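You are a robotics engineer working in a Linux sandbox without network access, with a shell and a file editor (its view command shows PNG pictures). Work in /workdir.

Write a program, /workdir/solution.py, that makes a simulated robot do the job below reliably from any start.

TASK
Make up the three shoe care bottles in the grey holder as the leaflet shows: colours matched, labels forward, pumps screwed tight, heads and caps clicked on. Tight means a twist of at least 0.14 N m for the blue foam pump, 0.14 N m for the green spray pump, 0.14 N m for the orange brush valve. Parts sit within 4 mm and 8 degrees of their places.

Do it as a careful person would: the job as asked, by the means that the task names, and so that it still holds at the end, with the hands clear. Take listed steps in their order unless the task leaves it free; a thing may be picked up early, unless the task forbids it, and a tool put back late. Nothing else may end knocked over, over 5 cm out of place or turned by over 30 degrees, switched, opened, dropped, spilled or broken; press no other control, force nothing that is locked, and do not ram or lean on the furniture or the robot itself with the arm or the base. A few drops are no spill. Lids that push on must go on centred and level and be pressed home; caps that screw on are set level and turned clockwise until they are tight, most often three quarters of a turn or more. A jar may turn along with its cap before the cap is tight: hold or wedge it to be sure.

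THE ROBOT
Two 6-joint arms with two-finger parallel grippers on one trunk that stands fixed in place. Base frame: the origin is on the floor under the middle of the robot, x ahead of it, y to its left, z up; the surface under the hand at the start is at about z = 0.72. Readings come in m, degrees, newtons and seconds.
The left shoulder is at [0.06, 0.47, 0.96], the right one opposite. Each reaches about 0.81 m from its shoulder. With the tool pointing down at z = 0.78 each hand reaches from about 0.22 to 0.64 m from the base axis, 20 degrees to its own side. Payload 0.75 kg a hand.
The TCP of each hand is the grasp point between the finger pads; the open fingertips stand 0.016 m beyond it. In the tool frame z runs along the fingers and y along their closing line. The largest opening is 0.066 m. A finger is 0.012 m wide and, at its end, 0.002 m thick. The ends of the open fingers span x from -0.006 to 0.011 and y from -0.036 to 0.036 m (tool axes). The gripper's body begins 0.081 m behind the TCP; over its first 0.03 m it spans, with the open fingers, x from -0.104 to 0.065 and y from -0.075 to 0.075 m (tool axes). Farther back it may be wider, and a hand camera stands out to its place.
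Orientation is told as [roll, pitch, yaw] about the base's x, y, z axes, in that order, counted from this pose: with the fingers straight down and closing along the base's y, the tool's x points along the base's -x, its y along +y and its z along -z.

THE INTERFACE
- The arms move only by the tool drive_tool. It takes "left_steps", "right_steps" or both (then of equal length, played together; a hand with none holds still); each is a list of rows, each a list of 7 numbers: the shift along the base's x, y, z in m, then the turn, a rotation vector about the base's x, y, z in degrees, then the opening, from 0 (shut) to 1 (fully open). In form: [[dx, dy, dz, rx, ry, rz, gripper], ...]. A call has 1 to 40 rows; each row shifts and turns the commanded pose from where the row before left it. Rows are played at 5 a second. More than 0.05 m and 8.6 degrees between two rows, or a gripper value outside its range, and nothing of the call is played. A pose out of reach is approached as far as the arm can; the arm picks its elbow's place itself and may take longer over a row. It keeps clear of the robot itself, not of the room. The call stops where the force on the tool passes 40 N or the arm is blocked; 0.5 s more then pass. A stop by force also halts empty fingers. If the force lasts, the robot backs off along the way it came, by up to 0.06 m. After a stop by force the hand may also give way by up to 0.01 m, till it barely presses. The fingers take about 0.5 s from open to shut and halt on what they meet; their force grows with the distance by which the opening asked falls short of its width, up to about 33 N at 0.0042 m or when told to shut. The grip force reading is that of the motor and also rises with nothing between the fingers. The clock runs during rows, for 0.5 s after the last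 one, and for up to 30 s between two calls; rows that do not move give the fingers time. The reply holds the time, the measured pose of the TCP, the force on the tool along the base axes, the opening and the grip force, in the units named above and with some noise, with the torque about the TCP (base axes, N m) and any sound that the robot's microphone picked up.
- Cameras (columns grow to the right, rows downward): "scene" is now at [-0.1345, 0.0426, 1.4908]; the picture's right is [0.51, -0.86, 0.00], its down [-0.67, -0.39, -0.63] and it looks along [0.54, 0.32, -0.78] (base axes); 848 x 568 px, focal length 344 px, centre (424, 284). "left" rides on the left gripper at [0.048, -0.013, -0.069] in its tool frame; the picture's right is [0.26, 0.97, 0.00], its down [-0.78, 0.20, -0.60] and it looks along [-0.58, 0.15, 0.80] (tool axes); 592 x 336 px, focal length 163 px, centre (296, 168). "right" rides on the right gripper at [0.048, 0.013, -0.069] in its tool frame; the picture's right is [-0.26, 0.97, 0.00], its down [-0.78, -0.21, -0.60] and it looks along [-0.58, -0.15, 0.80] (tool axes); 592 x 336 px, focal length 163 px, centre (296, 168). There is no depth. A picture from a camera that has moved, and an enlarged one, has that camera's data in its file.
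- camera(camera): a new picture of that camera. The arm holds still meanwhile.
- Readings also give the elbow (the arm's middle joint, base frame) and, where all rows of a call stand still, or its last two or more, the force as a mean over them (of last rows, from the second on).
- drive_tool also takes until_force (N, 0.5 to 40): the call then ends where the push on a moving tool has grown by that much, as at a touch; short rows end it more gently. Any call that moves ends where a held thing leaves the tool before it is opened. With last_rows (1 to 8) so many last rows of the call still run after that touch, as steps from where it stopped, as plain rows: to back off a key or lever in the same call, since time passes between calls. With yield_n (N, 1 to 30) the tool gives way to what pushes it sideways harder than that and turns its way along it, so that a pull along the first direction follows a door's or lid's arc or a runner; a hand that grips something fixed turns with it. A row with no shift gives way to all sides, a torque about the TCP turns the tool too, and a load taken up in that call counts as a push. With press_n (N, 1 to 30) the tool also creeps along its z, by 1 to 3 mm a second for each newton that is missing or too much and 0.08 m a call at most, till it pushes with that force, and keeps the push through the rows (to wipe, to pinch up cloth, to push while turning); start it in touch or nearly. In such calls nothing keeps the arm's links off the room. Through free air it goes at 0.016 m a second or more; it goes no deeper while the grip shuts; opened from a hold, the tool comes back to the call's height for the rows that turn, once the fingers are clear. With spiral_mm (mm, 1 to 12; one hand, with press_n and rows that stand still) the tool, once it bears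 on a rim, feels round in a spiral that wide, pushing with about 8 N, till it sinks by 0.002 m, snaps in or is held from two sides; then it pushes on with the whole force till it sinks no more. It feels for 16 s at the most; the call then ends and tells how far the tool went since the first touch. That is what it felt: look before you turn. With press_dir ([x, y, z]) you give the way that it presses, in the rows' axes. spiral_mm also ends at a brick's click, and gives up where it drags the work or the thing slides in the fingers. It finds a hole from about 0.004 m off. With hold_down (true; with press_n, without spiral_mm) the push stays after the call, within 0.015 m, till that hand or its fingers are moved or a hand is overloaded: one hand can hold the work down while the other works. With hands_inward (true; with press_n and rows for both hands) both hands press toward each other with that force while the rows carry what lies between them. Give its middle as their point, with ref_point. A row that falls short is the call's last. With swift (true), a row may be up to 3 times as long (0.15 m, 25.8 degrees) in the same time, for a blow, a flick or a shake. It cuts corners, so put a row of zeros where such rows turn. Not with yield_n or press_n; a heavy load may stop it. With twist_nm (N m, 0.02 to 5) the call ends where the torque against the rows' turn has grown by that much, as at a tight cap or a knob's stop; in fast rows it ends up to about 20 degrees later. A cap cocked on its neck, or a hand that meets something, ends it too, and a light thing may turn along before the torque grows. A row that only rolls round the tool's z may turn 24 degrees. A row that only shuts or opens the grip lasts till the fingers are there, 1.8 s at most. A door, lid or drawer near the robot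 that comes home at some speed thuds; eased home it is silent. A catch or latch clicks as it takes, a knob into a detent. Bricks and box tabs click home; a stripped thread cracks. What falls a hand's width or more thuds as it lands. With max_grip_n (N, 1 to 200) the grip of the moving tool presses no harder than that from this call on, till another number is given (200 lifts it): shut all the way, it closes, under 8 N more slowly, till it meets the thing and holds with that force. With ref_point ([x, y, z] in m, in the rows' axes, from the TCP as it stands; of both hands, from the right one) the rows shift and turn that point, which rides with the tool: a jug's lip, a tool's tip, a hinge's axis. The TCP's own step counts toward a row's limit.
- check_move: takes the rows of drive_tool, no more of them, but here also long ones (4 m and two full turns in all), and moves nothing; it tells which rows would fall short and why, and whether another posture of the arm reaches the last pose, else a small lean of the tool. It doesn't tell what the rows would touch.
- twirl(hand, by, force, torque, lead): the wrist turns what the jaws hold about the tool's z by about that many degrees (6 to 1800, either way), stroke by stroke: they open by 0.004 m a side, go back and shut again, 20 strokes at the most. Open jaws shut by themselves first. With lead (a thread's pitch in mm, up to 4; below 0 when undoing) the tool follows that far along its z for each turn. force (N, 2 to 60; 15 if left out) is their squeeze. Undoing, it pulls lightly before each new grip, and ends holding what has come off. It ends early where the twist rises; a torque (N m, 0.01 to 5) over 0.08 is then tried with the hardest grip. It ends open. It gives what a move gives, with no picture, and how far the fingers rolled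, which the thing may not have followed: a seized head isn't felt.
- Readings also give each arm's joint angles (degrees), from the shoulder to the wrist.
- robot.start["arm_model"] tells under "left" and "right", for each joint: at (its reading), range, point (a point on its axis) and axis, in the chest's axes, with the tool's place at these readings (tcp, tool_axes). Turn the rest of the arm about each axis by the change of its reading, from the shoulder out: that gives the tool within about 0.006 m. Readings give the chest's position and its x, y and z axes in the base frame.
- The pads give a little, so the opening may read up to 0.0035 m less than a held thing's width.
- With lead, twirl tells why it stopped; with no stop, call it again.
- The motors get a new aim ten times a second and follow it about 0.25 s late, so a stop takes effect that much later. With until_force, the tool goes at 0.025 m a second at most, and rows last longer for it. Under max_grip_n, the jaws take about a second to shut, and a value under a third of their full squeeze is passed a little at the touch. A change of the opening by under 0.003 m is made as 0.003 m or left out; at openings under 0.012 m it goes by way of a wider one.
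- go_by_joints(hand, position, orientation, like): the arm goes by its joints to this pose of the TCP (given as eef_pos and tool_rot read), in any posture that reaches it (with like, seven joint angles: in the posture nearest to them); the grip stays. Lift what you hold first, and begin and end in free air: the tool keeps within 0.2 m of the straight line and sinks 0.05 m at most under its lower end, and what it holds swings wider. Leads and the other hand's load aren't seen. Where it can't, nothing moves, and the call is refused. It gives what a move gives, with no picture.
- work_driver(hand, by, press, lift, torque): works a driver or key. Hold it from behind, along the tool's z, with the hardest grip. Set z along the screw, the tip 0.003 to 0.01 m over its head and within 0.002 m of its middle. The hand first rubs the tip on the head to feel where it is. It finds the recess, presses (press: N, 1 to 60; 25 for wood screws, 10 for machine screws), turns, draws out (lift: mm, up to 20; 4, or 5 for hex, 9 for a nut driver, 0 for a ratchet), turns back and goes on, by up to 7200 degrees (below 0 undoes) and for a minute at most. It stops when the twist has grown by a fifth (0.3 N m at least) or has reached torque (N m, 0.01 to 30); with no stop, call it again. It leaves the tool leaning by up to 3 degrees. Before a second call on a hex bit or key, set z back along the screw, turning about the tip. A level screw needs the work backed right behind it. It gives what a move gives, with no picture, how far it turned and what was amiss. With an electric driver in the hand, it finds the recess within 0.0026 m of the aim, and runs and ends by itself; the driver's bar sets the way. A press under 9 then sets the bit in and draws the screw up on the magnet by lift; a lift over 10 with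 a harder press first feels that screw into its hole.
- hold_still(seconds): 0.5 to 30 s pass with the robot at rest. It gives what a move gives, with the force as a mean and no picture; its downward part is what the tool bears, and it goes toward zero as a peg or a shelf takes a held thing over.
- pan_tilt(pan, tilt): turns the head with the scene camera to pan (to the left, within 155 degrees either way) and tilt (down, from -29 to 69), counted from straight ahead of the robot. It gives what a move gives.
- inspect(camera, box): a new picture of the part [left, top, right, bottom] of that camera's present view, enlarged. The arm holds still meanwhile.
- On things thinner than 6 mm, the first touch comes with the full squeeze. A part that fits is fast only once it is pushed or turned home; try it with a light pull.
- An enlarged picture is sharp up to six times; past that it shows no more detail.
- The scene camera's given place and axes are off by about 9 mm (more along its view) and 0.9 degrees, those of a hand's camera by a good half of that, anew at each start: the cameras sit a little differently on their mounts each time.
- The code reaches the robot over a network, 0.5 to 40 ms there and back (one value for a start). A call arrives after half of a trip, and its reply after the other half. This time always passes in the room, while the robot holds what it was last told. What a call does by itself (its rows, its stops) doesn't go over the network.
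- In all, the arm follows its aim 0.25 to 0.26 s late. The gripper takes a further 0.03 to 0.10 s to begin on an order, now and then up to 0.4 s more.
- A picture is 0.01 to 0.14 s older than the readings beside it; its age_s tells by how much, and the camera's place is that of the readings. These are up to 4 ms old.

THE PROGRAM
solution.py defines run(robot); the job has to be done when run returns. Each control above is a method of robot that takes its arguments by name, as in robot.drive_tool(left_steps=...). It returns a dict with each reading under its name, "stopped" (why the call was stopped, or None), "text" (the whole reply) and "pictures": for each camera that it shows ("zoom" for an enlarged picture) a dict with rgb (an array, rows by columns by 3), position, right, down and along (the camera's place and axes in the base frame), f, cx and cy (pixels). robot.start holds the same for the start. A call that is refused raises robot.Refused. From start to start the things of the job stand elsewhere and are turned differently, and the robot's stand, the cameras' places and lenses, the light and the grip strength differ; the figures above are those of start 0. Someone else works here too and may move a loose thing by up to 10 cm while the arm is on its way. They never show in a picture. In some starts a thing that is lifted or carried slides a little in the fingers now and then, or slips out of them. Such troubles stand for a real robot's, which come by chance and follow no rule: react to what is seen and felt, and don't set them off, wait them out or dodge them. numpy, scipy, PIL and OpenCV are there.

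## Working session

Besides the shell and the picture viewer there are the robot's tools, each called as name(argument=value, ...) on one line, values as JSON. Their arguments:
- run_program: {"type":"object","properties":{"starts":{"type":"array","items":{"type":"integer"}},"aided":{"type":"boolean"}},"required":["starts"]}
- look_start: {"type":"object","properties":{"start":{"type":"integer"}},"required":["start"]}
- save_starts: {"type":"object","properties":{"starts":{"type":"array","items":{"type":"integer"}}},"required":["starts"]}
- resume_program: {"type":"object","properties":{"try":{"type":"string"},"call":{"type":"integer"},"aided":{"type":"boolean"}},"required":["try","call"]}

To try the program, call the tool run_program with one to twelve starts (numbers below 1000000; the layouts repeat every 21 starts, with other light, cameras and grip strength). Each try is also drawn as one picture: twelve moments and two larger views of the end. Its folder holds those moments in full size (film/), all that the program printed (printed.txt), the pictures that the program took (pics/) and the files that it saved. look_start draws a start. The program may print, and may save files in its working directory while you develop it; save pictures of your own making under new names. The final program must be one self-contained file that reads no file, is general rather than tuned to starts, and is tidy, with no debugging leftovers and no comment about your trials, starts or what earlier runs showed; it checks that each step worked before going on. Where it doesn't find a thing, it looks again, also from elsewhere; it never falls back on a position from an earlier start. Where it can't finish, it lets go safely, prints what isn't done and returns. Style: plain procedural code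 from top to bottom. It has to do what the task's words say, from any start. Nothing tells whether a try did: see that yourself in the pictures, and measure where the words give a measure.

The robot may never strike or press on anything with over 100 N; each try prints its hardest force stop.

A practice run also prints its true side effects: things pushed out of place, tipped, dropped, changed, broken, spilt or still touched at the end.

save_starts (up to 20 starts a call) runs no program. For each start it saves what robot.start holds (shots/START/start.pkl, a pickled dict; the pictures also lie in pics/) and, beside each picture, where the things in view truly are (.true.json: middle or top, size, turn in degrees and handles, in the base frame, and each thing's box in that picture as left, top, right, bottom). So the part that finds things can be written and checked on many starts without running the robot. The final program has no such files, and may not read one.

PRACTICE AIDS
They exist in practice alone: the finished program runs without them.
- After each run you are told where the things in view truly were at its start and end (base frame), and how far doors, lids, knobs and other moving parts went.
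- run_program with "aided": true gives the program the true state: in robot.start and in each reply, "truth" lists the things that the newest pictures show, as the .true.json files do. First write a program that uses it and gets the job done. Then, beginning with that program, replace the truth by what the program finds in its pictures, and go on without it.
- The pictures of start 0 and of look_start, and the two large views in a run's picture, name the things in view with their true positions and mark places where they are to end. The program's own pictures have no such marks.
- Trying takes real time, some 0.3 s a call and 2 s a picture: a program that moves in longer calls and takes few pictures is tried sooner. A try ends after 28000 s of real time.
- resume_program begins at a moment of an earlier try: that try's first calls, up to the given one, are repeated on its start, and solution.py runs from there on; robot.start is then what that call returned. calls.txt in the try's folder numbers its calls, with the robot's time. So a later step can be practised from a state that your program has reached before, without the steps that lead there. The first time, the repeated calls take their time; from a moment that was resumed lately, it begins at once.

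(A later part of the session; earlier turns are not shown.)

```bash
cd /workdir && cat src/d_arms.py src/e_look.py
```

```text
# ---------------------------------------------------------------- the arms
# Joint angles are waist, shoulder, elbow, forearm roll, wrist pitch and wrist roll. "Read" poses
# are those that the motors report; "true" ones have the calibration applied.

UPPER_ARM, FOREARM, HAND_LENGTH, ELBOW_BEND = np.hypot(0.3, 0.06), 0.3, 0.2, np.arctan2(0.06, 0.3)
WRIST_TO_TOOL = np.array([[0, 0, 1.0], [0, 1, 0], [-1, 0, 0]])
JOINT_LOW = np.array([-110, -90, 26, -160, 14, -165]) * DEG
JOINT_HIGH = np.array([110, 66, 165, 160, 120, 165]) * DEG
STIFFNESS = np.array([43, 265, 227, 10, 37, 10.0])
SAG = np.array([0, 0.15, 0.2, 0.3, 0, 0]) * DEG
FRICTION = np.array([0.2, 0.15, 0.2, 0.13, 0.08, 0.25]) * DEG
LOAD_FRICTION = np.array([0, 0.09, 0.085, 0, 0, 0]) * DEG
FULL_OPENING = 0.066

# The calibration: joint zeros, joint flex per N m, the arm's base, the camera's mount, a local rest.
ZEROS, FLEX, BASE, MOUNT, LOCAL = (slice(k, k + 6) for k in range(0, 30, 6))
CALIBRATION_SIGMA = np.r_[np.full(6, 2.0 * DEG), np.array([0, 0.15, 0.6, 0.6, 0.8, 0]) * DEG,
                          np.array([14, 14, 3]) * MM, np.array([0.15, 0.15, 1.2]) * DEG,
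                          np.full(3, 6 * MM), np.full(3, 0.45 * DEG), np.full(3, 1.0 * MM), np.full(3, 0.25 * DEG)]


def read_tool(reply, name):
    roll, pitch, yaw = np.array(reply[name + "_tool_rot"]) * DEG
    return frame(reply[name + "_eef_pos"], about(2, yaw) @ about(1, pitch) @ about(0, roll) @ np.diag([-1.0, 1, -1]))


def make_arm(start, name, side):
    lens = lens_of(start["pictures"][name])
    arm = Record(name=name, side=side, shoulder=np.array([0.06, 0.47 * side, 0.96]), lens=lens,
                 mount=inverse(read_tool(start, name)) @ lens.pose, looked_from=np.zeros(6),
                 state=np.zeros(30), spread=np.diag(CALIBRATION_SIGMA ** 2 + 1e-14),
                 friction=FRICTION.copy(), ways=np.zeros(6), opening=FULL_OPENING, load=None, in_hand=None)
    arm.aim = dead_band(arm, joints_for(arm, read_tool(start, name)))[0]
    return arm


def links(arm, q):
    """The tool's read pose, with each joint's place and axis, at joint angles q."""
    waist = about(2, q[..., 0])
    elbow = arm.shoulder + (waist @ about(1, q[..., 1] + ELBOW_BEND))[..., 2] * UPPER_ARM
    forearm = waist @ about(1, q[..., 1] + q[..., 2] - np.pi / 2)
    wrist = elbow + forearm[..., 0] * FOREARM
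    rolled = forearm @ about(0, q[..., 3])
    hand = rolled @ about(1, q[..., 4])
    shoulder = arm.shoulder + 0 * elbow
    return Record(tool=frame(wrist + hand[..., 0] * HAND_LENGTH, hand @ about(0, q[..., 5]) @ WRIST_TO_TOOL),
                  places=np.stack([shoulder, shoulder, elbow, wrist, wrist, wrist], -2),
                  axes=np.stack([waist[..., 2], waist[..., 1], waist[..., 1], forearm[..., 0], rolled[..., 1], hand[..., 0]], -2))


def joints_for(arm, tool):
    """The joint angles that give a read pose; the elbow is straight where that is out of reach."""
    wrist = tool[..., :3, 3] - tool[..., :3, 2] * HAND_LENGTH - arm.shoulder
    cosine = (np.sum(wrist ** 2, -1) - UPPER_ARM ** 2 - FOREARM ** 2) / (2 * UPPER_ARM * FOREARM)
    bend = np.arccos(np.clip(cosine, -1, 1))
    lean = (np.arctan2(np.hypot(wrist[..., 0], wrist[..., 1]), wrist[..., 2])
            - np.arctan2(FOREARM * np.sin(bend), UPPER_ARM + FOREARM * np.cos(bend)))
    forearm = about(2, heading(wrist)) @ about(1, lean + bend - np.pi / 2)
    rest = np.swapaxes(forearm, -1, -2) @ tool[..., :3, :3] @ WRIST_TO_TOOL.T
    return np.stack([heading(wrist), lean - ELBOW_BEND, bend + ELBOW_BEND,
                     np.arctan2(rest[..., 1, 0], -rest[..., 2, 0]), np.arccos(np.clip(rest[..., 0, 0], -1, 1)),
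                     np.arctan2(rest[..., 0, 1], rest[..., 0, 2])], -1)


def joint_room(q):
    return np.minimum(q - JOINT_LOW, JOINT_HIGH - q).min(-1)


def joint_loads(chain, point, force):
    """The torques on the joints from a force at a point of the hand."""
    return np.sum(np.cross(point[..., None, :] - chain.places, np.asarray(force)[..., None, :]) * chain.axes, -1)


def weight_loads(arm, q):
    chain = links(arm, q)
    shoulder, elbow, wrist = (chain.places[..., k, :] for k in (0, 2, 3))
    loads = joint_loads(chain, carry(chain.tool, (-0.012, 0, -0.115)), -7.4 * UP)
    loads += joint_loads(chain, (elbow + wrist) / 2, -7.4 * UP) * (np.arange(6) < 3)
    loads += joint_loads(chain, (shoulder + elbow) / 2, -7.8 * UP) * (np.arange(6) < 2)
    if arm.load is not None and arm.load.kind == "bottle":
        loads += joint_loads(chain, chain.tool[..., :3, 3], -1.2 * UP)
    return loads


def true_tool(arm, q, state=None):
    state = arm.state if state is None else state
    tool = links(arm, q + state[ZEROS] + state[FLEX] * weight_loads(arm, q)).tool
    tool = motion(state[BASE], np.array([0.45, 0, TABLE_Z])) @ tool
    return frame(tool[..., :3, 3] + state[LOCAL][:3], turn(state[LOCAL][3:]) @ tool[..., :3, :3])


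def true_mount(arm, state=None):
    return motion((arm.state if state is None else state)[MOUNT], arm.mount[:3, 3]) @ arm.mount


def joints_to_reach(arm, tool):
    """The joint readings at which the tool truly has these poses."""
    tool = frame(tool[..., :3, 3] - arm.state[LOCAL][:3], turn(-arm.state[LOCAL][3:]) @ tool[..., :3, :3])
    q = joints_for(arm, inverse(motion(arm.state[BASE], np.array([0.45, 0, TABLE_Z]))) @ tool) - arm.state[ZEROS]
    return q - arm.state[FLEX] * weight_loads(arm, q - arm.state[FLEX] * weight_loads(arm, q))


def tool_pose(position, towards=0.0, lean=0.0, roll=0.0):
    """The tool pointing down, leant out towards a heading and rolled about its own axis."""
    return frame(position, about(2, towards) @ about(1, -np.asarray(lean)) @ np.diag([-1.0, 1, -1]) @ about(2, roll))


def take_readings(cell, reply):
    for arm in cell.arms:
        arm.q = joints_for(arm, read_tool(reply, arm.name))
        arm.width = reply[arm.name + "_width"]
        arm.force, arm.torque = np.array(reply[arm.name + "_ft_force"]), np.array(reply[arm.name + "_wrist_torque"])
        place_hand(arm)
    cell.reply = reply


def place_hand(arm):
    arm.tool = true_tool(arm, arm.q)
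    if arm.load is not None:
        arm.load.pose = arm.tool @ arm.in_hand


def dead_band(arm, q):
    """The aim that would hold the joints at q without friction, and how far friction lets it stray."""
    loads = weight_loads(arm, q)
    return q - SAG * loads, np.maximum(arm.friction + LOAD_FRICTION * np.abs(loads), 0.03 * DEG)


def play(cell, arm, aims, openings=None, **options):
    """Sends joint aims to the arm as rows. Returns why it was stopped, if it was."""
    poses = links(arm, np.vstack([arm.aim, aims])).tool
    openings = np.broadcast_to(arm.opening if openings is None else openings, len(aims))
    rows = []
    for start, end, opening in zip(poses, poses[1:], openings):
        twist = twist_between(start, end)
        count = int(max(np.linalg.norm(twist[:3]) / 0.048, np.linalg.norm(twist[3:]) / (8.4 * DEG))) + 1
        rows += [[*map(float, np.r_[twist[:3], twist[3:] / DEG] / count), float(np.clip(opening / FULL_OPENING, 0, 1))]] * count
    arm.aim, arm.opening = aims[-1], openings[-1]
    for first in range(0, len(rows), 40):
        take_readings(cell, cell.robot.drive_tool(**{arm.name + "_steps": rows[first:first + 40]}, **options))
        trace(cell, arm, "play", len(rows), options)  #DBG
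        if cell.reply["stopped"]:
            arm.aim = dead_band(arm, arm.q)[0]
            return cell.reply["stopped"]
    return None


def follow(cell, arm, path, **options):
    """Takes the joints along a path through free air, leading each by its friction.

    The aim then goes to the middle of the friction's band, where the joints do not creep.
    """
    start, path = arm.q, np.atleast_2d(path)
    ways = np.clip(np.diff(np.vstack([start, path]), axis=0) / (0.03 * DEG), -1, 1)
    middle, band = dead_band(arm, path)
    aims = middle + band * ways
    stopped = play(cell, arm, np.vstack([aims, aims[-1], aims[-1], middle[-1]]), **options)
    if not stopped:
        moved = (np.abs(ways[-1]) == 1) & (np.abs(arm.q - start) > 0.15 * DEG)
        overshoot = np.where(moved, arm.q - path[-1], 0)
        log('      q', (arm.q / DEG).round(0), 'err', ((arm.q - path[-1]) / DEG).round(2), 'way', ways[-1].round(0), tw(twist_between(links(arm, path[-1]).tool, links(arm, arm.q).tool))[:3])  #DBG
        arm.aim = arm.aim + overshoot
        arm.friction -= 0.1 * np.clip(overshoot * ways[-1], -0.3 * DEG, 0.3 * DEG) * (ways[-1] * arm.ways < 0)
        arm.ways = np.where(moved, ways[-1], arm.ways)
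    return stopped


def eased(count):
    """Fractions of a way that start and end slowly."""
    rate = np.minimum(np.minimum(np.arange(1, count + 1), 0.8 * np.arange(count, 0, -1) - 0.4), 3)
    return np.cumsum(rate) / rate.sum()


def line(start, end, step=0.01):
    """Poses along the straight way between two poses, about a step apart."""
    twist = twist_between(start, end)
    count = int(max(np.linalg.norm(twist[:3]) / step, np.linalg.norm(twist[3:]) / (5 * DEG))) + 2
    return np.array([motion(twist * part, start[:3, 3]) @ start for part in eased(count)])


def settle(cell, arm, goal, point=(0, 0, 0), within=0.35 * MM):
    """Corrects the tool till a point that rides with it is plumb over where the goal puts it.

    The last millimetres are left to the wrist, which moves in finer steps than the arm.
    """
    for _ in range(6):
        miss = carry(goal, point) - carry(arm.tool, point)
        wrist = carry(arm.tool, (0, 0, -HAND_LENGTH))
        lever = carry(arm.tool, point) - wrist
        swept = miss - UP * np.clip(miss @ lever / min(lever[2], -0.02), -1.5 * MM, 1.5 * MM)
        if (abs(miss[2]) > 2 * MM or abs(swept @ unit(lever) - miss[2] * unit(lever)[2]) > 2.5 * MM
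                or np.linalg.norm(twist_between(arm.tool, goal)[3:]) > 1.3 * DEG or np.linalg.norm(miss) > 3.5 * MM):
            follow(cell, arm, joints_to_reach(arm, goal))
        elif np.linalg.norm(miss[:2]) > within:
            path = joints_to_reach(arm, motion(np.r_[0, 0, 0, np.cross(lever, swept) / (lever @ lever)], wrist) @ arm.tool)
            follow(cell, arm, np.r_[arm.q[:3], path[3:]])
        else:
            break


def move_straight(cell, arm, goal, step=0.01, **options):
    return follow(cell, arm, joints_to_reach(arm, line(arm.tool, goal, step)), **options)


def set_opening(cell, arm, opening, **options):
    play(cell, arm, np.tile(arm.aim, (4, 1)), opening, **options)


# ---------------------------------------------------------------- looking

def hand_body(arm):
    return thing("hand", pose=arm.tool, solids=hand_shape(arm.width, 1.5))


def limb_bodies(arm):
    """The upper arm and the forearm, as things that may hide others."""
    chain = links(arm, arm.q + arm.state[ZEROS])
    return [thing("limb", pose=frame(chain.places[k], swing(UP, chain.places[k + 1] - chain.places[k])),
                  solids=[block((-55, -55, -50), (55, 55, 320))]) for k in (1, 2)]


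def placed(cell):
    """Everything whose place is known."""
    return [body for body in [cell.holder, cell.rack, *cell.parts] if body.pose is not None]


def corners(centre, half):
    return centre + np.array(list(itertools.product((-1, 1), repeat=3))) * half


def take_view(cell, arm=None, points=None):
    """A picture from a hand's camera or the scene camera, enlarged round the points if any are given."""
    name = arm.name if arm else "scene"
    lens = arm.lens if arm else cell.lens
    lens.pose = arm.tool @ true_mount(arm) if arm else lens.pose
    if points is None:
        picture = cell.robot.camera(camera=name)["pictures"][name]
    else:
        pixels = np.clip(project(lens, points)[0], 0, lens.size)
        half = np.clip((np.ptp(pixels, axis=0) / lens.size).max(), 1 / 6, 0.98) * lens.size / 2
        centre = np.clip((pixels.max(0) + pixels.min(0)) / 2, half, lens.size - half)
        picture = cell.robot.inspect(camera=name, box=[int(v) for v in np.r_[centre - half, centre + half]])["pictures"]["zoom"]
    return view_from(cell, arm, picture)


def view_from(cell, arm, picture):
    view = make_view(picture)
    view.arm = arm
    if arm:
        arm.q = joints_for(arm, view.pose @ inverse(arm.mount))
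        place_hand(arm)
        view.pose = arm.tool @ true_mount(arm)
    else:
        view.pose = cell.lens.pose
    view.screens = [hand_body(each) for each in cell.arms]
    view.screens += [limb for each in cell.arms if each is not arm for limb in limb_bodies(each)]
    return view


def camera_rates(arm):
    """How the hand's camera moves with each figure of the calibration."""
    poses = [true_tool(arm, arm.q, state) @ true_mount(arm, state) for state in arm.state + 1e-5 * np.eye(31, 30)]
    return np.array([twist_between(poses[-1], pose) for pose in poses[:-1]]).T / 1e-5


def forget_local(arm):
    """The calibration's local rest holds only near the posture in which it was measured."""
    keep = np.ones(30)
    keep[LOCAL] = np.exp(-np.abs(arm.q - arm.looked_from).max() / (25 * DEG) - 0.03)
    arm.spread = arm.spread * np.outer(keep, keep) + np.diag((1 - keep ** 2) * CALIBRATION_SIGMA ** 2)
    arm.looked_from = arm.q


def learn(arm, rates, camera):
    """Takes a fitted camera pose into the arm's calibration."""
    gain = arm.spread @ rates.T @ np.linalg.inv(camera.spread)
    arm.state = arm.state + gain @ camera.twist
    arm.spread = arm.spread - gain @ (camera.spread - camera.remains) @ gain.T


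def upright(body):
    return abs(body.pose[2, 2]) > 0.99


def standing(body):
    return upright(body) and abs(carry(body.pose, hull_points(body))[:, 2].min() - TABLE_Z) < 2 * MM


def hull_points(body):
    return np.vstack([piece.points for piece in body.solids])


def core(body):
    """The middle of a part's coloured body."""
    return carry(body.pose, body.solids[0].middle)


def slack(cell, body, scale=1.0):
    """How far a thing may be from where it is thought to be."""
    for arm in cell.arms:
        if body is arm.load:
            return likely(np.array([2, 0.8, 2]) * scale, np.array([1.5, 4, 1.5]) * scale, arm.tool[:3, :3])
    if body is cell.holder:
        return likely(0, 0)
    if body is cell.rack:
        return likely((0.3, 0.3, 0), (0, 0, 0.15))
    if standing(body):
        return likely((scale, scale, 0.1), (0.1, 0.1, 2 * scale))
    return likely(scale, 1.2 * scale)


def refine(cell, views, focus=(), scale=3.0):
    """Fits the cameras and the known things to views of one moment. Things in focus may be far off.

    Returns the things that should show and do not; None if the views as a whole do not fit.
    """
    arm = next((view.arm for view in views if view.arm), None)
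    hand_views, scene_views = [v for v in views if v.arm], [v for v in views if not v.arm]
    bodies = [b for b in placed(cell) if any(in_picture(v, project(v, carry(b.pose, hull_points(b)))[0]).any() for v in views)]
    before = [(member, member.pose) for member in views + bodies + [s for v in views for s in v.screens]]
    if arm:
        forget_local(arm)
        rates = camera_rates(arm)
    missing = []
    for _ in range(2):
        shown = [b for b in bodies if b not in missing]
        scales = [scale if b in focus else 1.0 for b in shown]
        movers = [mover([b], core(b), slack(cell, b, s)) for b, s in zip(shown, scales)]
        head = mover(scene_views, cell.lens.pose[:3, 3], cell.lens_spread + likely(0.15, 0.008))
        reach = 2.0 * max(scales, default=1.0)
        if arm:
            riders = [v.screens[cell.arms.index(arm)] for v in views] + [b for b in shown if b is arm.load]
            camera = mover(hand_views + riders, hand_views[0].pose[:3, 3], rates @ arm.spread @ rates.T + likely(0.05, 0.02))
            movers.append(camera)
            if np.sqrt(np.trace(camera.spread[:3, :3]) + 0.06 * np.trace(camera.spread[3:, 3:])) > 5 * MM:
                fixed = [b for b in shown if b is not arm.load]
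                camera.twist = -search(hand_views[0], fixed, [], camera.spread, camera.pivot, 4.0)
                reach = max(reach, 10)
        result = fit(views, shown, [], movers + [head], [r for r in (14, 9, 6, 4) if r < 1.5 * reach] + [2.5, 1.5, 1.0])
        lost = [b for b, n, share in zip(shown, result.expected, result.share) if n > 25 and share < 0.3 and b.colour]
        sound = result.agreed.sum() > max(40, 0.45 * result.expected.sum())
        note_fit(cell, views, shown, result, arm and camera, head, movers)  #DBG
        if not lost or missing:
            break
        missing = lost
        for member, pose in before:
            member.pose = pose
    if not sound:
        for member, pose in before:
            member.pose = pose
        return None
    for body, mv, agreed in zip(shown, movers, result.agreed):
        body.remains, body.agreed = mv.remains, agreed
    cell.lens.pose, cell.lens_spread = motion(head.twist, head.pivot) @ cell.lens.pose, head.remains
    if arm:
        learn(arm, rates, camera)
        if arm.load is not None:
            arm.in_hand = inverse(true_tool(arm, arm.q)) @ arm.load.pose
        place_hand(arm)
    return missing + lost if missing is not lost else missing


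def calibrate_mount(arm, view):
    """Finds from the fingertips in a view where the camera sits on its hand."""
    fingers = thing("fingers", pose=frame(), solids=finger_shape(arm.width))
    lens = Record(**{**vars(view), "pose": arm.mount, "screens": []})
    camera = mover([lens], arm.mount[:3, 3], np.diag(CALIBRATION_SIGMA[MOUNT] ** 2))
    camera.twist = -search(lens, [fingers], [], camera.spread, camera.pivot, 9.0)
    if fit([lens], [fingers], [], [camera], (4, 3, 2, 1.5, 1.0, 0.7)).share[0] < 0.65:
        return False
    camera.remains = camera.remains + likely(0.3, 0)
    learn(arm, np.eye(30)[MOUNT], camera)
    return True


# ---------------------------------------------------------------- finding things

def unexplained(view, colour, pale, bodies):
    """Pixels, a few millimetres apart, in patches of the colour that no known thing accounts for."""
    strength = view.maps[TONES.index(colour)]
    mask = ((strength > 0.11) & (strength < 0.36) if pale else strength > 0.27).astype(np.uint8)
    scale = view.f * MM / np.linalg.norm(on_level(view, view.centre, TABLE_Z) - view.pose[:3, 3])
    known = np.zeros_like(mask)
    for body in bodies:
        for piece in body.solids + body.marks:
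            pixels, depth = project(view, carry(body.pose, piece.points))
            if piece.tone == colour and depth.min() > 0.01:
                cv2.fillConvexPoly(known, cv2.convexHull(np.clip(pixels, -5000, 5000).round().astype(np.int32)), 1)
    disc = cv2.getStructuringElement(cv2.MORPH_ELLIPSE, (int(np.clip(5 * scale, 3, 25)) | 1,) * 2)
    mask = cv2.morphologyEx(mask & ~cv2.dilate(known, disc), cv2.MORPH_OPEN, disc)
    step = int(np.clip(2.2 * scale, 1, 12))
    rows, columns = np.nonzero(cv2.dilate(mask, disc)[::step, ::step])
    return np.c_[columns, rows] * float(step), max(1.3, 1.8 * scale)


def resting_axes(kind, fallen):
    """The ways in which a thing of this kind may stand or lie."""
    def lying(headings, tilts):
        return [about(2, h * DEG) @ about(1, t * DEG) for h in headings for t in tilts]
    if kind == "holder":
        return list(about(2, np.array([-3, 0, 3]) * DEG))
    if kind == "bottle":
        return list(about(2, np.arange(0, 90, 9) * DEG))
    if kind == "pump":
        return lying(range(0, 360, 12), (88, 60, 115)) + [np.eye(3)]
    return [np.eye(3)] + lying(range(0, 180, 15), (90,) if fallen else ())


def guesses(view, body, pixels, blur, fallen=False):
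    """The best few poses that put the body's middle on one of the pixels, resting on the table."""
    centre, found = body.solids[0].middle, []
    for axes in resting_axes(body.kind, fallen):
        height = ((centre - hull_points(body)) @ axes[2]).max()
        spots = on_level(view, pixels, TABLE_Z + height)
        spots = spots[(spots[:, 0] > 0.15) & (spots[:, 0] < 0.78) & (np.abs(spots[:, 1]) < 0.75)]
        patches = np.unique(np.floor(spots[:, :2] / 0.09), axis=0, return_inverse=True)[1].ravel()
        for patch in np.unique(patches):
            near = spots[patches == patch]
            body.pose = frame(near.mean(0) - axes @ centre, axes)
            scores = best_motion(view, [body], [], frame(near - near.mean(0)), blur)
            found.append((scores.max(), near[scores.argmax()], axes))
    best = []
    for _, spot, axes in sorted(found, key=lambda guess: -guess[0]):
        alike = [a for s, a in best if np.linalg.norm(s - spot) < 0.015]
        if len(best) < 5 and len(alike) < 3 and all(a[:, 2] @ axes[:, 2] < 0.9 for a in alike):
            best.append((spot, axes))
    body.pose = None
    return [frame(spot - axes @ centre, axes) for spot, axes in best]


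def find(cell, part, views, fallen=False):
    """Looks for a part in the views, and gives it the pose that fits them all best."""
    part.pose = None
    others, best, best_merit = placed(cell), None, 0
    for view in views:
        for part.pose in guesses(view, part, *unexplained(view, part.colour, part.kind == "cap", others), fallen):
            spread = slack(cell, part, 5)
            if part.kind == "pump":
                ray = unit(core(part) - view.pose[:3, 3])
                spread = likely((4, 4, 15), 12, swing(UP, ray))
            own = fit([view], [part], others, [mover([part], core(part), spread)], (6, 4, 3, 2, 1.2))
            if own.share[0] > 0.5:
                result = fit(views, [part], others, [mover([part], core(part), slack(cell, part, 4))], (9, 6, 4, 2.5, 1.5, 1.0))
                merit = 2 * result.agreed[0] - result.expected[0] - 15
                note_guess(cell, part, own, result, views.index(view))  #DBG
                if merit > best_merit:
                    best, best_merit, share = part.pose, merit, result.share[0]
        if best is not None and share > 0.7 and best_merit > 60:
            break
    part.pose = best
    return best is not None


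def find_holder(cell, view):
    """Finds the holder, and the rack beside it."""
    holder, rack, scores = cell.holder, cell.rack, []
    for holder.pose in guesses(view, holder, np.mgrid[:view.size[0]:2.5, :view.size[1]:2.5].reshape(2, -1).T, 2.0):
        result = fit([view], [holder], [], [mover([holder], core(holder), likely(6, (1, 1, 3)))], (8, 6, 4, 3))
        scores.append((result.share[0], holder.pose))
    share, pose = max(scores, key=lambda score: score[0], default=(0, None))
    holder.pose = None
    if share > 0.4:
        holder.pose = frame(on_level(view, project(view, pose[:3, 3])[0], TABLE_Z), about(2, heading(pose[:3, 0])))
        rack.pose = holder.pose @ frame((-0.073, -0.225, 0))
        rack.pose = motion(search(view, [rack], [], likely((12, 12, 0), (0, 0, 2)), core(rack), 2.5), core(rack)) @ rack.pose
    return holder.pose is not None


def calibrate_scene(cell, views):
    """Fits the scene camera to the holder and the rack, which stand flat on the table."""
    head = mover(views, cell.lens.pose[:3, 3], likely(12, 1.0))
    flat = [mover([body], core(body), likely((8, 8, 0), (0, 0, 2))) for body in (cell.holder, cell.rack)]
    result = fit(views, [cell.holder, cell.rack], [], flat + [head], (8, 6, 4, 3, 2, 1.5, 1.0))
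    cell.lens.pose, cell.lens_spread = views[0].pose, likely(2.0, 0.2)
    return result.share[0] > 0.5


def label_evidence(bottle, view, bodies):
    """For each face of a bottle, how many points of a label's white bands are in sight, and how many are white."""
    grid = np.array([(-21.3, y, z) for y in np.linspace(-12, 12, 5) for z in (14, 20, 26, 32, 67, 71, 74)]) * MM
    counts = np.zeros((4, 2))
    for face in range(4):
        pose = bottle.pose @ frame(axes=about(2, face * np.pi / 2))
        points = carry(pose, grid)
        sights = view.pose[:3, 3] - points
        slant = unit(sights) @ -pose[:3, 0]
        width = slant * 42 * MM * view.f / np.linalg.norm(sights, axis=1)
        seen = clear_sight(view, points, bodies) & (slant > 0.2) & (width > 10)
        strength = read_map(view.maps[TONES.index(bottle.colour)], project(view, points[seen])[0])
        white = read_map(view.maps[TONES.index("white")], project(view, points[seen])[0])
        counts[face] = seen.sum(), np.sum((strength < 0.16) & (white > 0.55))
    return counts
```

```bash
cd /workdir && cat src/f_plan.py src/g_move.py
```

```text
# ---------------------------------------------------------------- planning

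PAD = np.array([3.2, 0, 12]) * MM
FAR = 20 * MM
GAP = 3.5 * MM
BACK_OFF = 0.065
RISE = dict(bottle=0.05, pump=0.085, head=0.025, cap=0.04)
RELAY_COST = 2.5

# Where the pads may take a part: height on its axis and width (mm), cost, and whether it can be fitted so.
GRIP_PLACES = dict(bottle=[(56, 42, 0, True), (72, 42, 0.6, True)],
                   pump=[(9.5, 35.2, 0, True), (-10, 12.8, 1.5, False), (-32, 4.4, 3, False), (34, 6, 3.5, False)],
                   head=[(9, 21, 0, True)], cap=[(26, 34.4, 0, True)])

# What else stands at the bench, in the holder's axes (mm): tray, cloth, tins, tub, dryer, and the shelves of things round them.
BENCH = [((-160, 276, 0), (34, 474, 23)), ((54, -104, 0), (300, 152, 4)), ((152, -250, 0), (232, -170, 27)),
         ((105, 190, 0), (280, 315, 64)), ((55, -800, 10), (420, -303, 330)), ((85, -800, 320), (420, -290, 600)),
         ((22, -334, 57), (55, -321, 71)), ((22, -334, 189), (55, -321, 203)), ((108, -303, 0), (160, -282, 45)), ((55, 345, 0), (240, 490, 45)),
         ((260, -290, 0), (500, 520, 240)), ((-200, 490, 0), (500, 800, 110))]
BENCH_DRUMS = [(102, -180, (0, 26, 38)), (22, -327.3, (57, 203, 6.5))]


def bench(holder):
    bodies = [thing("bench", pose=holder.pose, solids=[block(low, high)]) for low, high in BENCH]
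    return bodies + [thing("bench", pose=holder.pose @ frame((x * MM, y * MM, 0)), solids=[drum(*size)]) for x, y, size in BENCH_DRUMS]


def skin(solids, spacing):
    """Points spread over the faces of some solids."""
    points = []
    for piece in solids:
        hull = ConvexHull(piece.points)
        for triangle in piece.points[hull.simplices]:
            count = int(2 * np.linalg.norm(np.ptp(triangle, axis=0)) / spacing) + 1
            shares = [(i, j, count - i - j) for i in range(count + 1) for j in range(count + 1 - i)]
            points.append(np.array(shares) / count @ triangle)
        points.insert(0, piece.points[hull.vertices])
    points = np.vstack(points)
    return points[np.unique(np.round(points / spacing), axis=0, return_index=True)[1]]


def hand_skin():
    """Points on the shut hand, how each moves as it opens, and the margin that each is to keep."""
    left, knuckle = finger_shape(0)[2:]
    finger = np.vstack([left.points, skin([left], 4.5 * MM), skin([knuckle], 9 * MM)])
    rest = skin(hand_shape(FULL_OPENING)[4:], 11 * MM)
    points = np.vstack([finger, finger * (1, -1, 1), rest])
    slide = np.outer(np.repeat([0.5, -0.5, 0], [len(finger), len(finger), len(rest)]), (0, 1, 0))
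    return points, slide, np.interp(points[:, 2], (-0.15, -0.07, 0.016), (5 * MM, 3 * MM, 0.3 * MM))


HAND_POINTS, HAND_SLIDE, HAND_MARGINS = hand_skin()


def obstacles(cell, *but):
    return [body for body in placed(cell) + cell.bench if body not in but]


def clearance(points, bodies, margins=0.0, floor=TABLE_Z):
    """For each set of points, how far it keeps from the table and the bodies, up to FAR."""
    flat = points.reshape(-1, 3)
    least = flat[:, 2] - floor
    reach = FAR + np.max(margins)
    if len(flat):
        columns, low, high = flat.T.copy(), flat.min(0), flat.max(0)
    for body in bodies if len(flat) else []:
        extent = carry(body.pose, hull_points(body))
        near, (start, end) = slice(None), (extent.min(0) - reach, extent.max(0) + reach)
        if np.any(start > high) or np.any(end < low):
            continue
        near = np.flatnonzero((columns[2] < end[2]) & (columns[1] > start[1]) & (columns[1] < end[1]))
        near = near[(columns[0, near] > start[0]) & (columns[0, near] < end[0])]
        local = carry(inverse(body.pose), flat[near])
        for piece in body.solids:
            least[near] = np.minimum(least[near], (piece.planes[:, :3] @ local.T + piece.planes[:, 3:]).max(0))
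    return np.minimum((least.reshape(points.shape[:-1]) - margins).min(-1), FAR)


def hand_clearance(tools, openings, bodies, floor=TABLE_Z):
    openings = np.broadcast_to(openings, len(tools))
    return np.concatenate([clearance(carry(tools[k:k + 100], HAND_POINTS + openings[k:k + 100, None, None] * HAND_SLIDE),
                                     bodies, HAND_MARGINS, floor) for k in range(0, len(tools) or 1, 100)])


def posture_room(arm, q):
    """How far the joints are from their stops, and the hand's far camera from the forearm (an angle)."""
    chain = links(arm, q)
    camera = carry(chain.tool, np.array([(-0.111, 0, -0.153), (-0.06, 0, -0.153), (0.066, 0, -0.104)])) - chain.places[..., 3:4, :]
    return np.minimum(joint_room(q), angle_between(camera, -chain.axes[..., 3:4, :]).min(-1) - 22 * DEG)


def grips_of(part):
    """The ways to take a part: tool poses in its axes, by grip and by heading round it."""
    turns = np.arange(0, 360, 90 if part.kind == "bottle" else 15) * DEG
    rows = [(height * MM, width * MM, cost, fits, lean * DEG)
            for height, width, cost, fits in GRIP_PLACES[part.kind] for lean in range(-140, 141, 10)]
    height, width, cost, fits, lean = map(np.array, zip(*rows))
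    tools = tool_pose(np.outer(height, UP)[:, None], turns, lean[:, None]) @ frame(-PAD)
    alone = thing(part.kind, part.colour, frame())
    keep = hand_clearance(tools[:, 0], width + 2 * GAP, [alone], -1) > 1.5 * MM
    return Record(tools=tools[keep], width=width[keep], cost=cost[keep], fits=fits[keep], lean=lean[keep])


def hold_costs(arm, grips, pose, rise, bodies=None, wanted=True):
    """What it costs to come in, take a part at this pose and lift it (or the reverse), by grip and heading.

    Without bodies only the arm's reach counts.
    """
    tools = pose @ grips.tools
    ends = np.stack([tools, tools @ frame((0, 0, -BACK_OFF)), shifted(tools, rise * UP)])
    q = joints_to_reach(arm, ends)
    room = np.where(np.abs(q - q[0]).max((0, -1)) < 40 * DEG, posture_room(arm, q).min(0), -1)
    slope = np.abs(tools[..., 2, 1])
    costs = 1.5 * np.exp(-room.clip(0) / (6 * DEG)) + 0.8 * (1 + tools[..., 2, 2]) + 3 * slope ** 2 + grips.cost[:, None]
    alive = np.nonzero((room > 2.5 * DEG) & (tools[..., 2, 2] < 0.1) & (slope < 0.75) & np.reshape(wanted, (-1, 1)))
    least = np.full(len(alive[0]), FAR)
    for back, lift in ((0, 0), (1, 0), (0.25, 0), (0.6, 0), (0, 0.3), (0, 1)) if bodies is not None else ():
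        moved = shifted(tools[alive] @ frame((0, 0, -back * BACK_OFF)), lift * rise * UP)
        openings = grips.width[alive[0]] + (0 if lift else 2 * GAP)
        least = np.minimum(least, hand_clearance(moved, openings, bodies, TABLE_Z - 1.5 * MM) - 3 * MM * back)
        alive, least = tuple(index[least > 0] for index in alive), least[least > 0]
    result = np.full(costs.shape, np.inf)
    result[alive] = costs[alive] + 2.5 * np.exp(-least / (2.5 * MM))
    return result


def free_spots(cell, part, bodies):
    """Poses on the open table where a part could be put down, each with a cost."""
    spots = carry(cell.holder.pose, np.mgrid[-0.175:0:0.025, -0.46:0.25:0.025, 0:1].reshape(3, -1).T)
    if part.kind == "pump":
        axes = about(2, np.arange(0, 360, 30) * DEG) @ about(1, np.pi / 2)
    else:
        axes = about(2, np.arange(0, 360, 15 if part.kind == "bottle" else 360) * DEG)
    centre = part.solids[0].middle
    lift = ((centre - hull_points(part)) @ axes[0, 2]).max()
    poses = frame(spots[:, None] + lift * UP - axes @ centre, axes)
    halo = np.vstack([ring(0.008, 0.04, 16), ring(0.008, 0.02, 8)])
    tip = carry(poses, hull_points(part)[hull_points(part)[:, 2].argmin()] * (0, 0, 1) * np.array([[0.6], [1.0]]))
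    room = clearance(spots[:, None] + halo, bodies, floor=0)[:, None]
    costs = np.where(room > -8 * MM, 1.0 - room / FAR, np.inf) + np.where(clearance(tip, bodies, floor=0) > 12 * MM, 0, np.inf)
    return poses, costs


def best_hold(start, end):
    """The cheapest arm and grip that serve at both ends, from two lists of hold costs."""
    total = np.array([a.min(1) + b.min(1) for a, b in zip(start, end)])
    arm, grip = np.unravel_index(total.argmin(), total.shape)
    return Record(cost=total[arm, grip], arm=arm, grip=grip, start=start[arm][grip].argmin(), end=end[arm][grip].argmin())


def plan_move(cell, part, goal=None, keep_clear=()):
    """How to take a part to its goal, or to a free spot from which that is easier. None if there is no way.

    Without a goal it is to go to a free spot that is clear of the further bodies, too.
    """
    grips, bodies, rise = part.grips, obstacles(cell, part), RISE[part.kind]
    start = [hold_costs(arm, grips, part.pose, 0.04, bodies) for arm in cell.arms]
    for arm, grip, turned in part.failed:
        start[arm][grip, turned] += 1.5
    if not np.isfinite(start).any():
        return None
    best = Record(cost=np.inf)
    if goal is not None:
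        end = [hold_costs(arm, grips, goal, rise, bodies, grips.fits) for arm in cell.arms]
        best = best_hold(start, end)
        best.pose, best.final = goal, True
        if best.cost < RELAY_COST + np.min(start) + np.min(end) + 1.5:
            return best if np.isfinite(best.cost) else None
    bodies = bodies + list(keep_clear)
    poses, costs = free_spots(cell, part, bodies)
    spots = poses[:, 0, :3, 3]
    distances = np.array([np.linalg.norm(spots[:, :2] - arm.shoulder[:2], axis=1) for arm in cell.arms])
    strain = (np.maximum(distances - 0.48, 0) / 0.1) ** 2
    usable = [np.min(start, axis=(1, 2)), np.min(end, axis=(1, 2)) if goal is not None else np.zeros(2)]
    merit = costs.min(1) + sum((strain + each[:, None]).min(0) for each in usable) + 0.5 * np.linalg.norm(spots - core(part), axis=1)
    options = []
    for _ in range(5):
        spot = merit.argmin()
        merit[np.linalg.norm(spots - spots[spot], axis=1) < 0.06] = np.inf
        options += [(poses[spot, k], costs[spot, k]) for k in np.flatnonzero(np.isfinite(costs[spot]))]

    def by_way_of(pose, cost, around):
        wanted = [np.isfinite(each).any(1) for each in start]
        wanted = wanted if goal is None else [w | np.isfinite(each).any(1) for w, each in zip(wanted, end)]
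        there = [hold_costs(arm, grips, pose, 0.04, around, w | (goal is None)) for arm, w in zip(cell.arms, wanted)]
        plan = best_hold(start, there)
        onward = np.min(there) if goal is None else best_hold(there, end).cost
        plan.cost, plan.pose, plan.final = plan.cost + cost + RELAY_COST + min(onward, 20), pose, False
        return plan

    bounds = [by_way_of(*option, None).cost for option in options]
    for k in np.argsort(bounds)[:8]:
        if bounds[k] + 0.7 < best.cost:
            best = min(best, by_way_of(*options[k], bodies), key=lambda plan: plan.cost)
    return best if np.isfinite(best.cost) else None


def raised(arm, q, angle):
    """The joints with the hand lifted from the shoulder, and still pointing the same way."""
    tool, wrist = links(arm, q).tool, links(arm, q - angle * (np.arange(6) == 1)).places[3]
    lifted = joints_for(arm, frame(wrist + tool[:3, 2] * HAND_LENGTH, tool[:3, :3]))
    return np.clip(lifted, JOINT_LOW, JOINT_HIGH) if np.abs(lifted - q).max() < 50 * DEG else q - angle * (np.arange(6) == 1)


def plan_path(cell, arm, goal, opening):
    """A clear path of joint angles to the goal, which keeps a held bottle upright. None if there is none."""
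    bodies = obstacles(cell, arm.load) + [hand_body(other) for other in cell.arms if other is not arm]
    best, best_merit = None, 0
    for first, last in sorted(itertools.product((0, 5, 11, 19, 30), repeat=2), key=lambda pair: max(pair) + sum(pair)):
        nodes = np.array([arm.q, raised(arm, arm.q, first * DEG), raised(arm, goal, last * DEG), goal])
        marks = np.r_[0, np.cumsum(np.abs(np.diff(nodes, axis=0) * (1, 1.4, 1, 0.45, 0.6, 0.3)).max(1) + 1e-6)]
        pace = (2.4 if arm.load is not None else 3.4) * DEG
        path, fine = (np.array([np.interp(shares * marks[-1], marks, joint) for joint in nodes.T]).T
                      for shares in (eased(int(marks[-1] / pace) + 3), np.linspace(0, 1, int(marks[-1] / DEG) + 2)))
        if arm.load is not None and arm.load.kind == "bottle":
            path[:-1], fine = keep_upright(arm, path[:-1]), keep_upright(arm, fine)
        chain = links(arm, fine + arm.state[ZEROS])
        tools = np.array([true_tool(arm, q) for q in fine])
        forearm = np.linspace(chain.places[:, 2], chain.places[:, 3], 8, axis=1)
        least = np.minimum(hand_clearance(tools, opening, bodies), clearance(forearm, bodies, 0.045))
        if arm.load is not None:
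            least = np.minimum(least, clearance(carry(tools @ arm.in_hand, arm.load.skin), bodies))
        travelled = np.r_[0, np.cumsum(np.linalg.norm(np.diff(tools[:, :3, 3], axis=0), axis=1) + 0.1 * np.abs(np.diff(fine, axis=0)).max(1))]
        allowed = np.minimum(0.9 * FAR, np.minimum(least[0] + 0.15 * travelled, least[-1] + 0.15 * (travelled[-1] - travelled)))
        smooth = np.abs(np.diff(np.vstack([arm.q, path]), axis=0)).max() < 25 * DEG
        room = posture_room(arm, fine)
        if smooth and room.min() >= min(room[0], room[-1], 0) - 1 * DEG:
            if np.all(least >= allowed - 1 * MM):
                return path
            merit = (least - np.minimum(allowed - 1 * MM, 3 * MM)).min()
            best, best_merit = (path, merit) if merit > best_merit else (best, best_merit)
    return best


def keep_upright(arm, path):
    """The path with the hand turned about the wrist so that its load stands plumb."""
    tools = np.array([true_tool(arm, q) for q in path])
    tilts = Rotation.from_rotvec(np.cross((tools @ arm.in_hand)[:, :3, 2], UP)).as_matrix()
    wrists = carry(tools, (0, 0, -HAND_LENGTH))
    return joints_to_reach(arm, frame(wrists, tilts @ tools[:, :3, :3]) @ frame((0, 0, HAND_LENGTH)))


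# ---------------------------------------------------------------- getting about and surveying

class Trouble(Exception):
    """A step did not work."""


def travel(cell, arm, goal, opening=None):
    """Takes an arm to joint angles by a clear path, with the other arm out of its way."""
    for other in cell.arms:
        if other is not arm and np.abs(other.q - rest_joints(other)).max() > 6 * DEG and goal is not None:
            travel(cell, other, None)
    goal = rest_joints(arm) if goal is None else goal
    opening = arm.opening if opening is None else opening
    if np.abs(goal - arm.q).max() > 2 * DEG or opening != arm.opening:
        path = plan_path(cell, arm, goal, arm.width if arm.load is not None else opening)
        if path is None:
            raise Trouble("no clear path")
        arm.opening = opening
        stopped = follow(cell, arm, path)
        if stopped:
            raise Trouble(stopped)


def rest_joints(arm):
    return joints_for(arm, tool_pose((0.28, 0.5 * arm.side, 1.03)))


def bench_views(cell):
    """Enlarged views from the head of all the places where parts may be."""
    return [take_view(cell, None, carry(cell.holder.pose, corners((x, y, 0.035), (0.11, 0.16, 0.035))))
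            for x in (-0.14, 0.06) for y in (0.26, -0.02, -0.3)]


def viewpoint(cell, points, normals):
    """The arm and joint angles, well above everything, from which a hand's camera sees most of the points."""
    options, bodies = [], obstacles(cell)
    for arm in cell.arms:
        draw, count = cell.random.uniform, 3000
        places = points[cell.random.integers(len(points), size=count)] * (1, 1, 0) + draw((-0.2, -0.2, 0.87), (0.15, 0.2, 0.95), (count, 3))
        tools = tool_pose(places, draw(-np.pi, np.pi, count), draw(0, 50 * DEG, count), draw(-np.pi, np.pi, count))
        q = joints_to_reach(arm, tools)
        cameras = tools @ true_mount(arm)
        local = carry(inverse(cameras), points)
        sights = cameras[:, None, :3, 3] - points
        framed = np.all(np.abs(local[..., :2]) * arm.lens.f < 0.42 * arm.lens.size * local[..., 2:], axis=-1)
        worth = framed * np.clip(np.sum(sights * normals, -1) / np.sum(sights ** 2, -1) - 1, 0, 1.5)
        toll = 0.03 * np.abs(q - arm.q).max(1) + 0.1 * (np.abs(arm.q - rest_joints(arm)).max() < 6 * DEG)
        order = np.argsort(-worth.sum(1) * (1 - toll) * (posture_room(arm, q) > 6 * DEG))[:60]
        order = order[(posture_room(arm, q[order]) > 6 * DEG) & (hand_clearance(tools[order], FULL_OPENING, bodies, 0.825) > 0.9 * FAR)]
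        for k in order[:20]:
            hand = thing("hand", pose=tools[k], solids=hand_shape(FULL_OPENING))
            lens = Record(**{**vars(arm.lens), "pose": cameras[k], "screens": [hand]})
            options.append((worth[k] @ clear_sight(lens, points, bodies) * (1 - toll[k]), arm, q[k]))
    if not options:
        raise Trouble("no place to look from")
    return max(options, key=lambda option: option[0])[1:]


def look_from_above(cell, points, normals):
    """Views of the points from a hand, brought to a good place for it."""
    arm, goal = viewpoint(cell, points, normals)
    travel(cell, arm, goal, FULL_OPENING)
    views = [take_view(cell, arm)]
    seen = clear_sight(views[0], points, obstacles(cell))
    if seen.any():
        views.append(take_view(cell, arm, np.vstack([corners(point, 0.03) for point in points[seen]])))
    return views if refine(cell, views) is not None else []


def calibrate_arm(cell, arm):
    """Measures where the hand and its camera truly are, from views of the bench."""
    y = arm.side * np.clip(arm.side * cell.holder.pose[1, 3] + 0.12, 0.1, 0.4)
    poses = [tool_pose((0.33, y, 0.97), -0.3 * arm.side, 0.1), tool_pose((0.38, y - 0.06 * arm.side, 0.93), -0.9 * arm.side, 0.4),
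             tool_pose((0.3, y, 0.93), 0.3 * arm.side, 0.2), tool_pose((0.36, y + 0.08 * arm.side, 0.95), -0.6 * arm.side, 0.3)]
    mounted, fitted = False, 0
    for pose in poses:
        travel(cell, arm, joints_to_reach(arm, pose), FULL_OPENING)
        view = take_view(cell, arm)
        if not mounted:
            mounted = calibrate_mount(arm, view)
            view.pose = arm.tool @ true_mount(arm)
        fitted += mounted and refine(cell, [view]) is not None
        if fitted == 2:
            return
    raise Trouble(f"the {arm.name} hand's camera could not be calibrated")


def search_for(cell, parts, views):
    """Looks for the parts in the views, then with the hands wherever the table has not been seen."""
    table = carry(cell.holder.pose, np.mgrid[-0.21:0.14:0.02, -0.44:0.28:0.02, 0.012:1].reshape(3, -1).T)
    table = table[clearance(table[:, None], [cell.holder, cell.rack] + cell.bench, floor=0) > 5 * MM]
    unseen = table
    for attempt in range(12):
        for part in parts:
            if part.pose is None:
                find(cell, part, views, fallen=attempt > 2)
        if all(part.pose is not None for part in parts):
            return
        for view in views:
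            unseen = unseen[~clear_sight(view, unseen, obstacles(cell)) | (np.linalg.norm(unseen - view.pose[:3, 3], axis=1) > (0.35 if view.arm else 2))]
        unseen = unseen if len(unseen) > 2 else table
        views = look_from_above(cell, unseen, UP)
    raise Trouble("not found: " + ", ".join(part.name for part in parts if part.pose is None))


def read_labels(cell, views):
    """Turns each bottle's pose so that its -x face is the labelled one, looking round them as needed."""
    counts = {bottle: np.zeros((4, 2)) for bottle in cell.parts if bottle.kind == "bottle" and not bottle.labelled}
    for _ in range(8):
        points, normals = [], []
        for bottle in list(counts):
            counts[bottle] += sum(label_evidence(bottle, view, obstacles(cell, bottle)) for view in views)
            seen, white = counts[bottle].T
            labelled, bare = (white >= 6) & (white > 0.6 * seen), (seen >= 10) & (white < 0.15 * seen)
            log("label", bottle.name, counts[bottle].astype(int).tolist())  #DBG
            if labelled.sum() == 1 or bare.sum() == 3:
                face = labelled.argmax() if labelled.sum() == 1 else bare.argmin()
                bottle.pose, bottle.labelled = bottle.pose @ frame(axes=about(2, face * np.pi / 2)), True
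                del counts[bottle]
                continue
            for face in bottle.pose @ frame(axes=about(2, np.flatnonzero(~bare | bare.all()) * np.pi / 2)):
                points += list(carry(face, np.array([(-22, -8, 25), (-22, 8, 25), (-22, 0, 70)]) * MM))
                normals += [-face[:3, 0]] * 3
        if not counts:
            return
        views = look_from_above(cell, np.array(points), np.array(normals))
    raise Trouble("the labels could not be made out")


def survey(cell):
    """Finds the holder and the parts, and calibrates the cameras and arms against them."""
    for arm in cell.arms:
        goal = rest_joints(arm)
        follow(cell, arm, arm.q + np.outer(eased(int(np.abs(goal - arm.q).max() / (3.5 * DEG)) + 3), goal - arm.q))
    for pan in (6, 18, -8):
        cell.robot.pan_tilt(pan=pan, tilt=52)
        picture = cell.robot.camera(camera="scene")["pictures"]["scene"]
        cell.lens = lens_of(picture)
        if find_holder(cell, view_from(cell, None, picture)):
            views = bench_views(cell)
            if calibrate_scene(cell, views):
                break
    else:
        raise Trouble("the holder was not found")
    cell.bench = bench(cell.holder)
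    for part in sorted(cell.parts, key=lambda part: ("bottle", "cap", "pump", "head").index(part.kind)):
        find(cell, part, views)
    refine(cell, views)
    for arm in cell.arms[::-1]:
        calibrate_arm(cell, arm)
    search_for(cell, cell.parts, views)
    read_labels(cell, views)


def make_cell(robot):
    robot = Spy(robot)  #DBG
    parts = [thing(kind, colour) for kind in ("bottle", "pump", "head", "cap") for colour in COLOURS]
    for part in parts:
        part.grips, part.skin, part.failed, part.labelled = grips_of(part), skin(part.solids, 5 * MM), [], False
    cell = Record(robot=robot, arms=[make_arm(robot.start, "left", 1), make_arm(robot.start, "right", -1)],
                  holder=thing("holder"), rack=thing("rack"), bench=[], parts=parts, random=np.random.default_rng(0))
    take_readings(cell, robot.start)
    return cell
```

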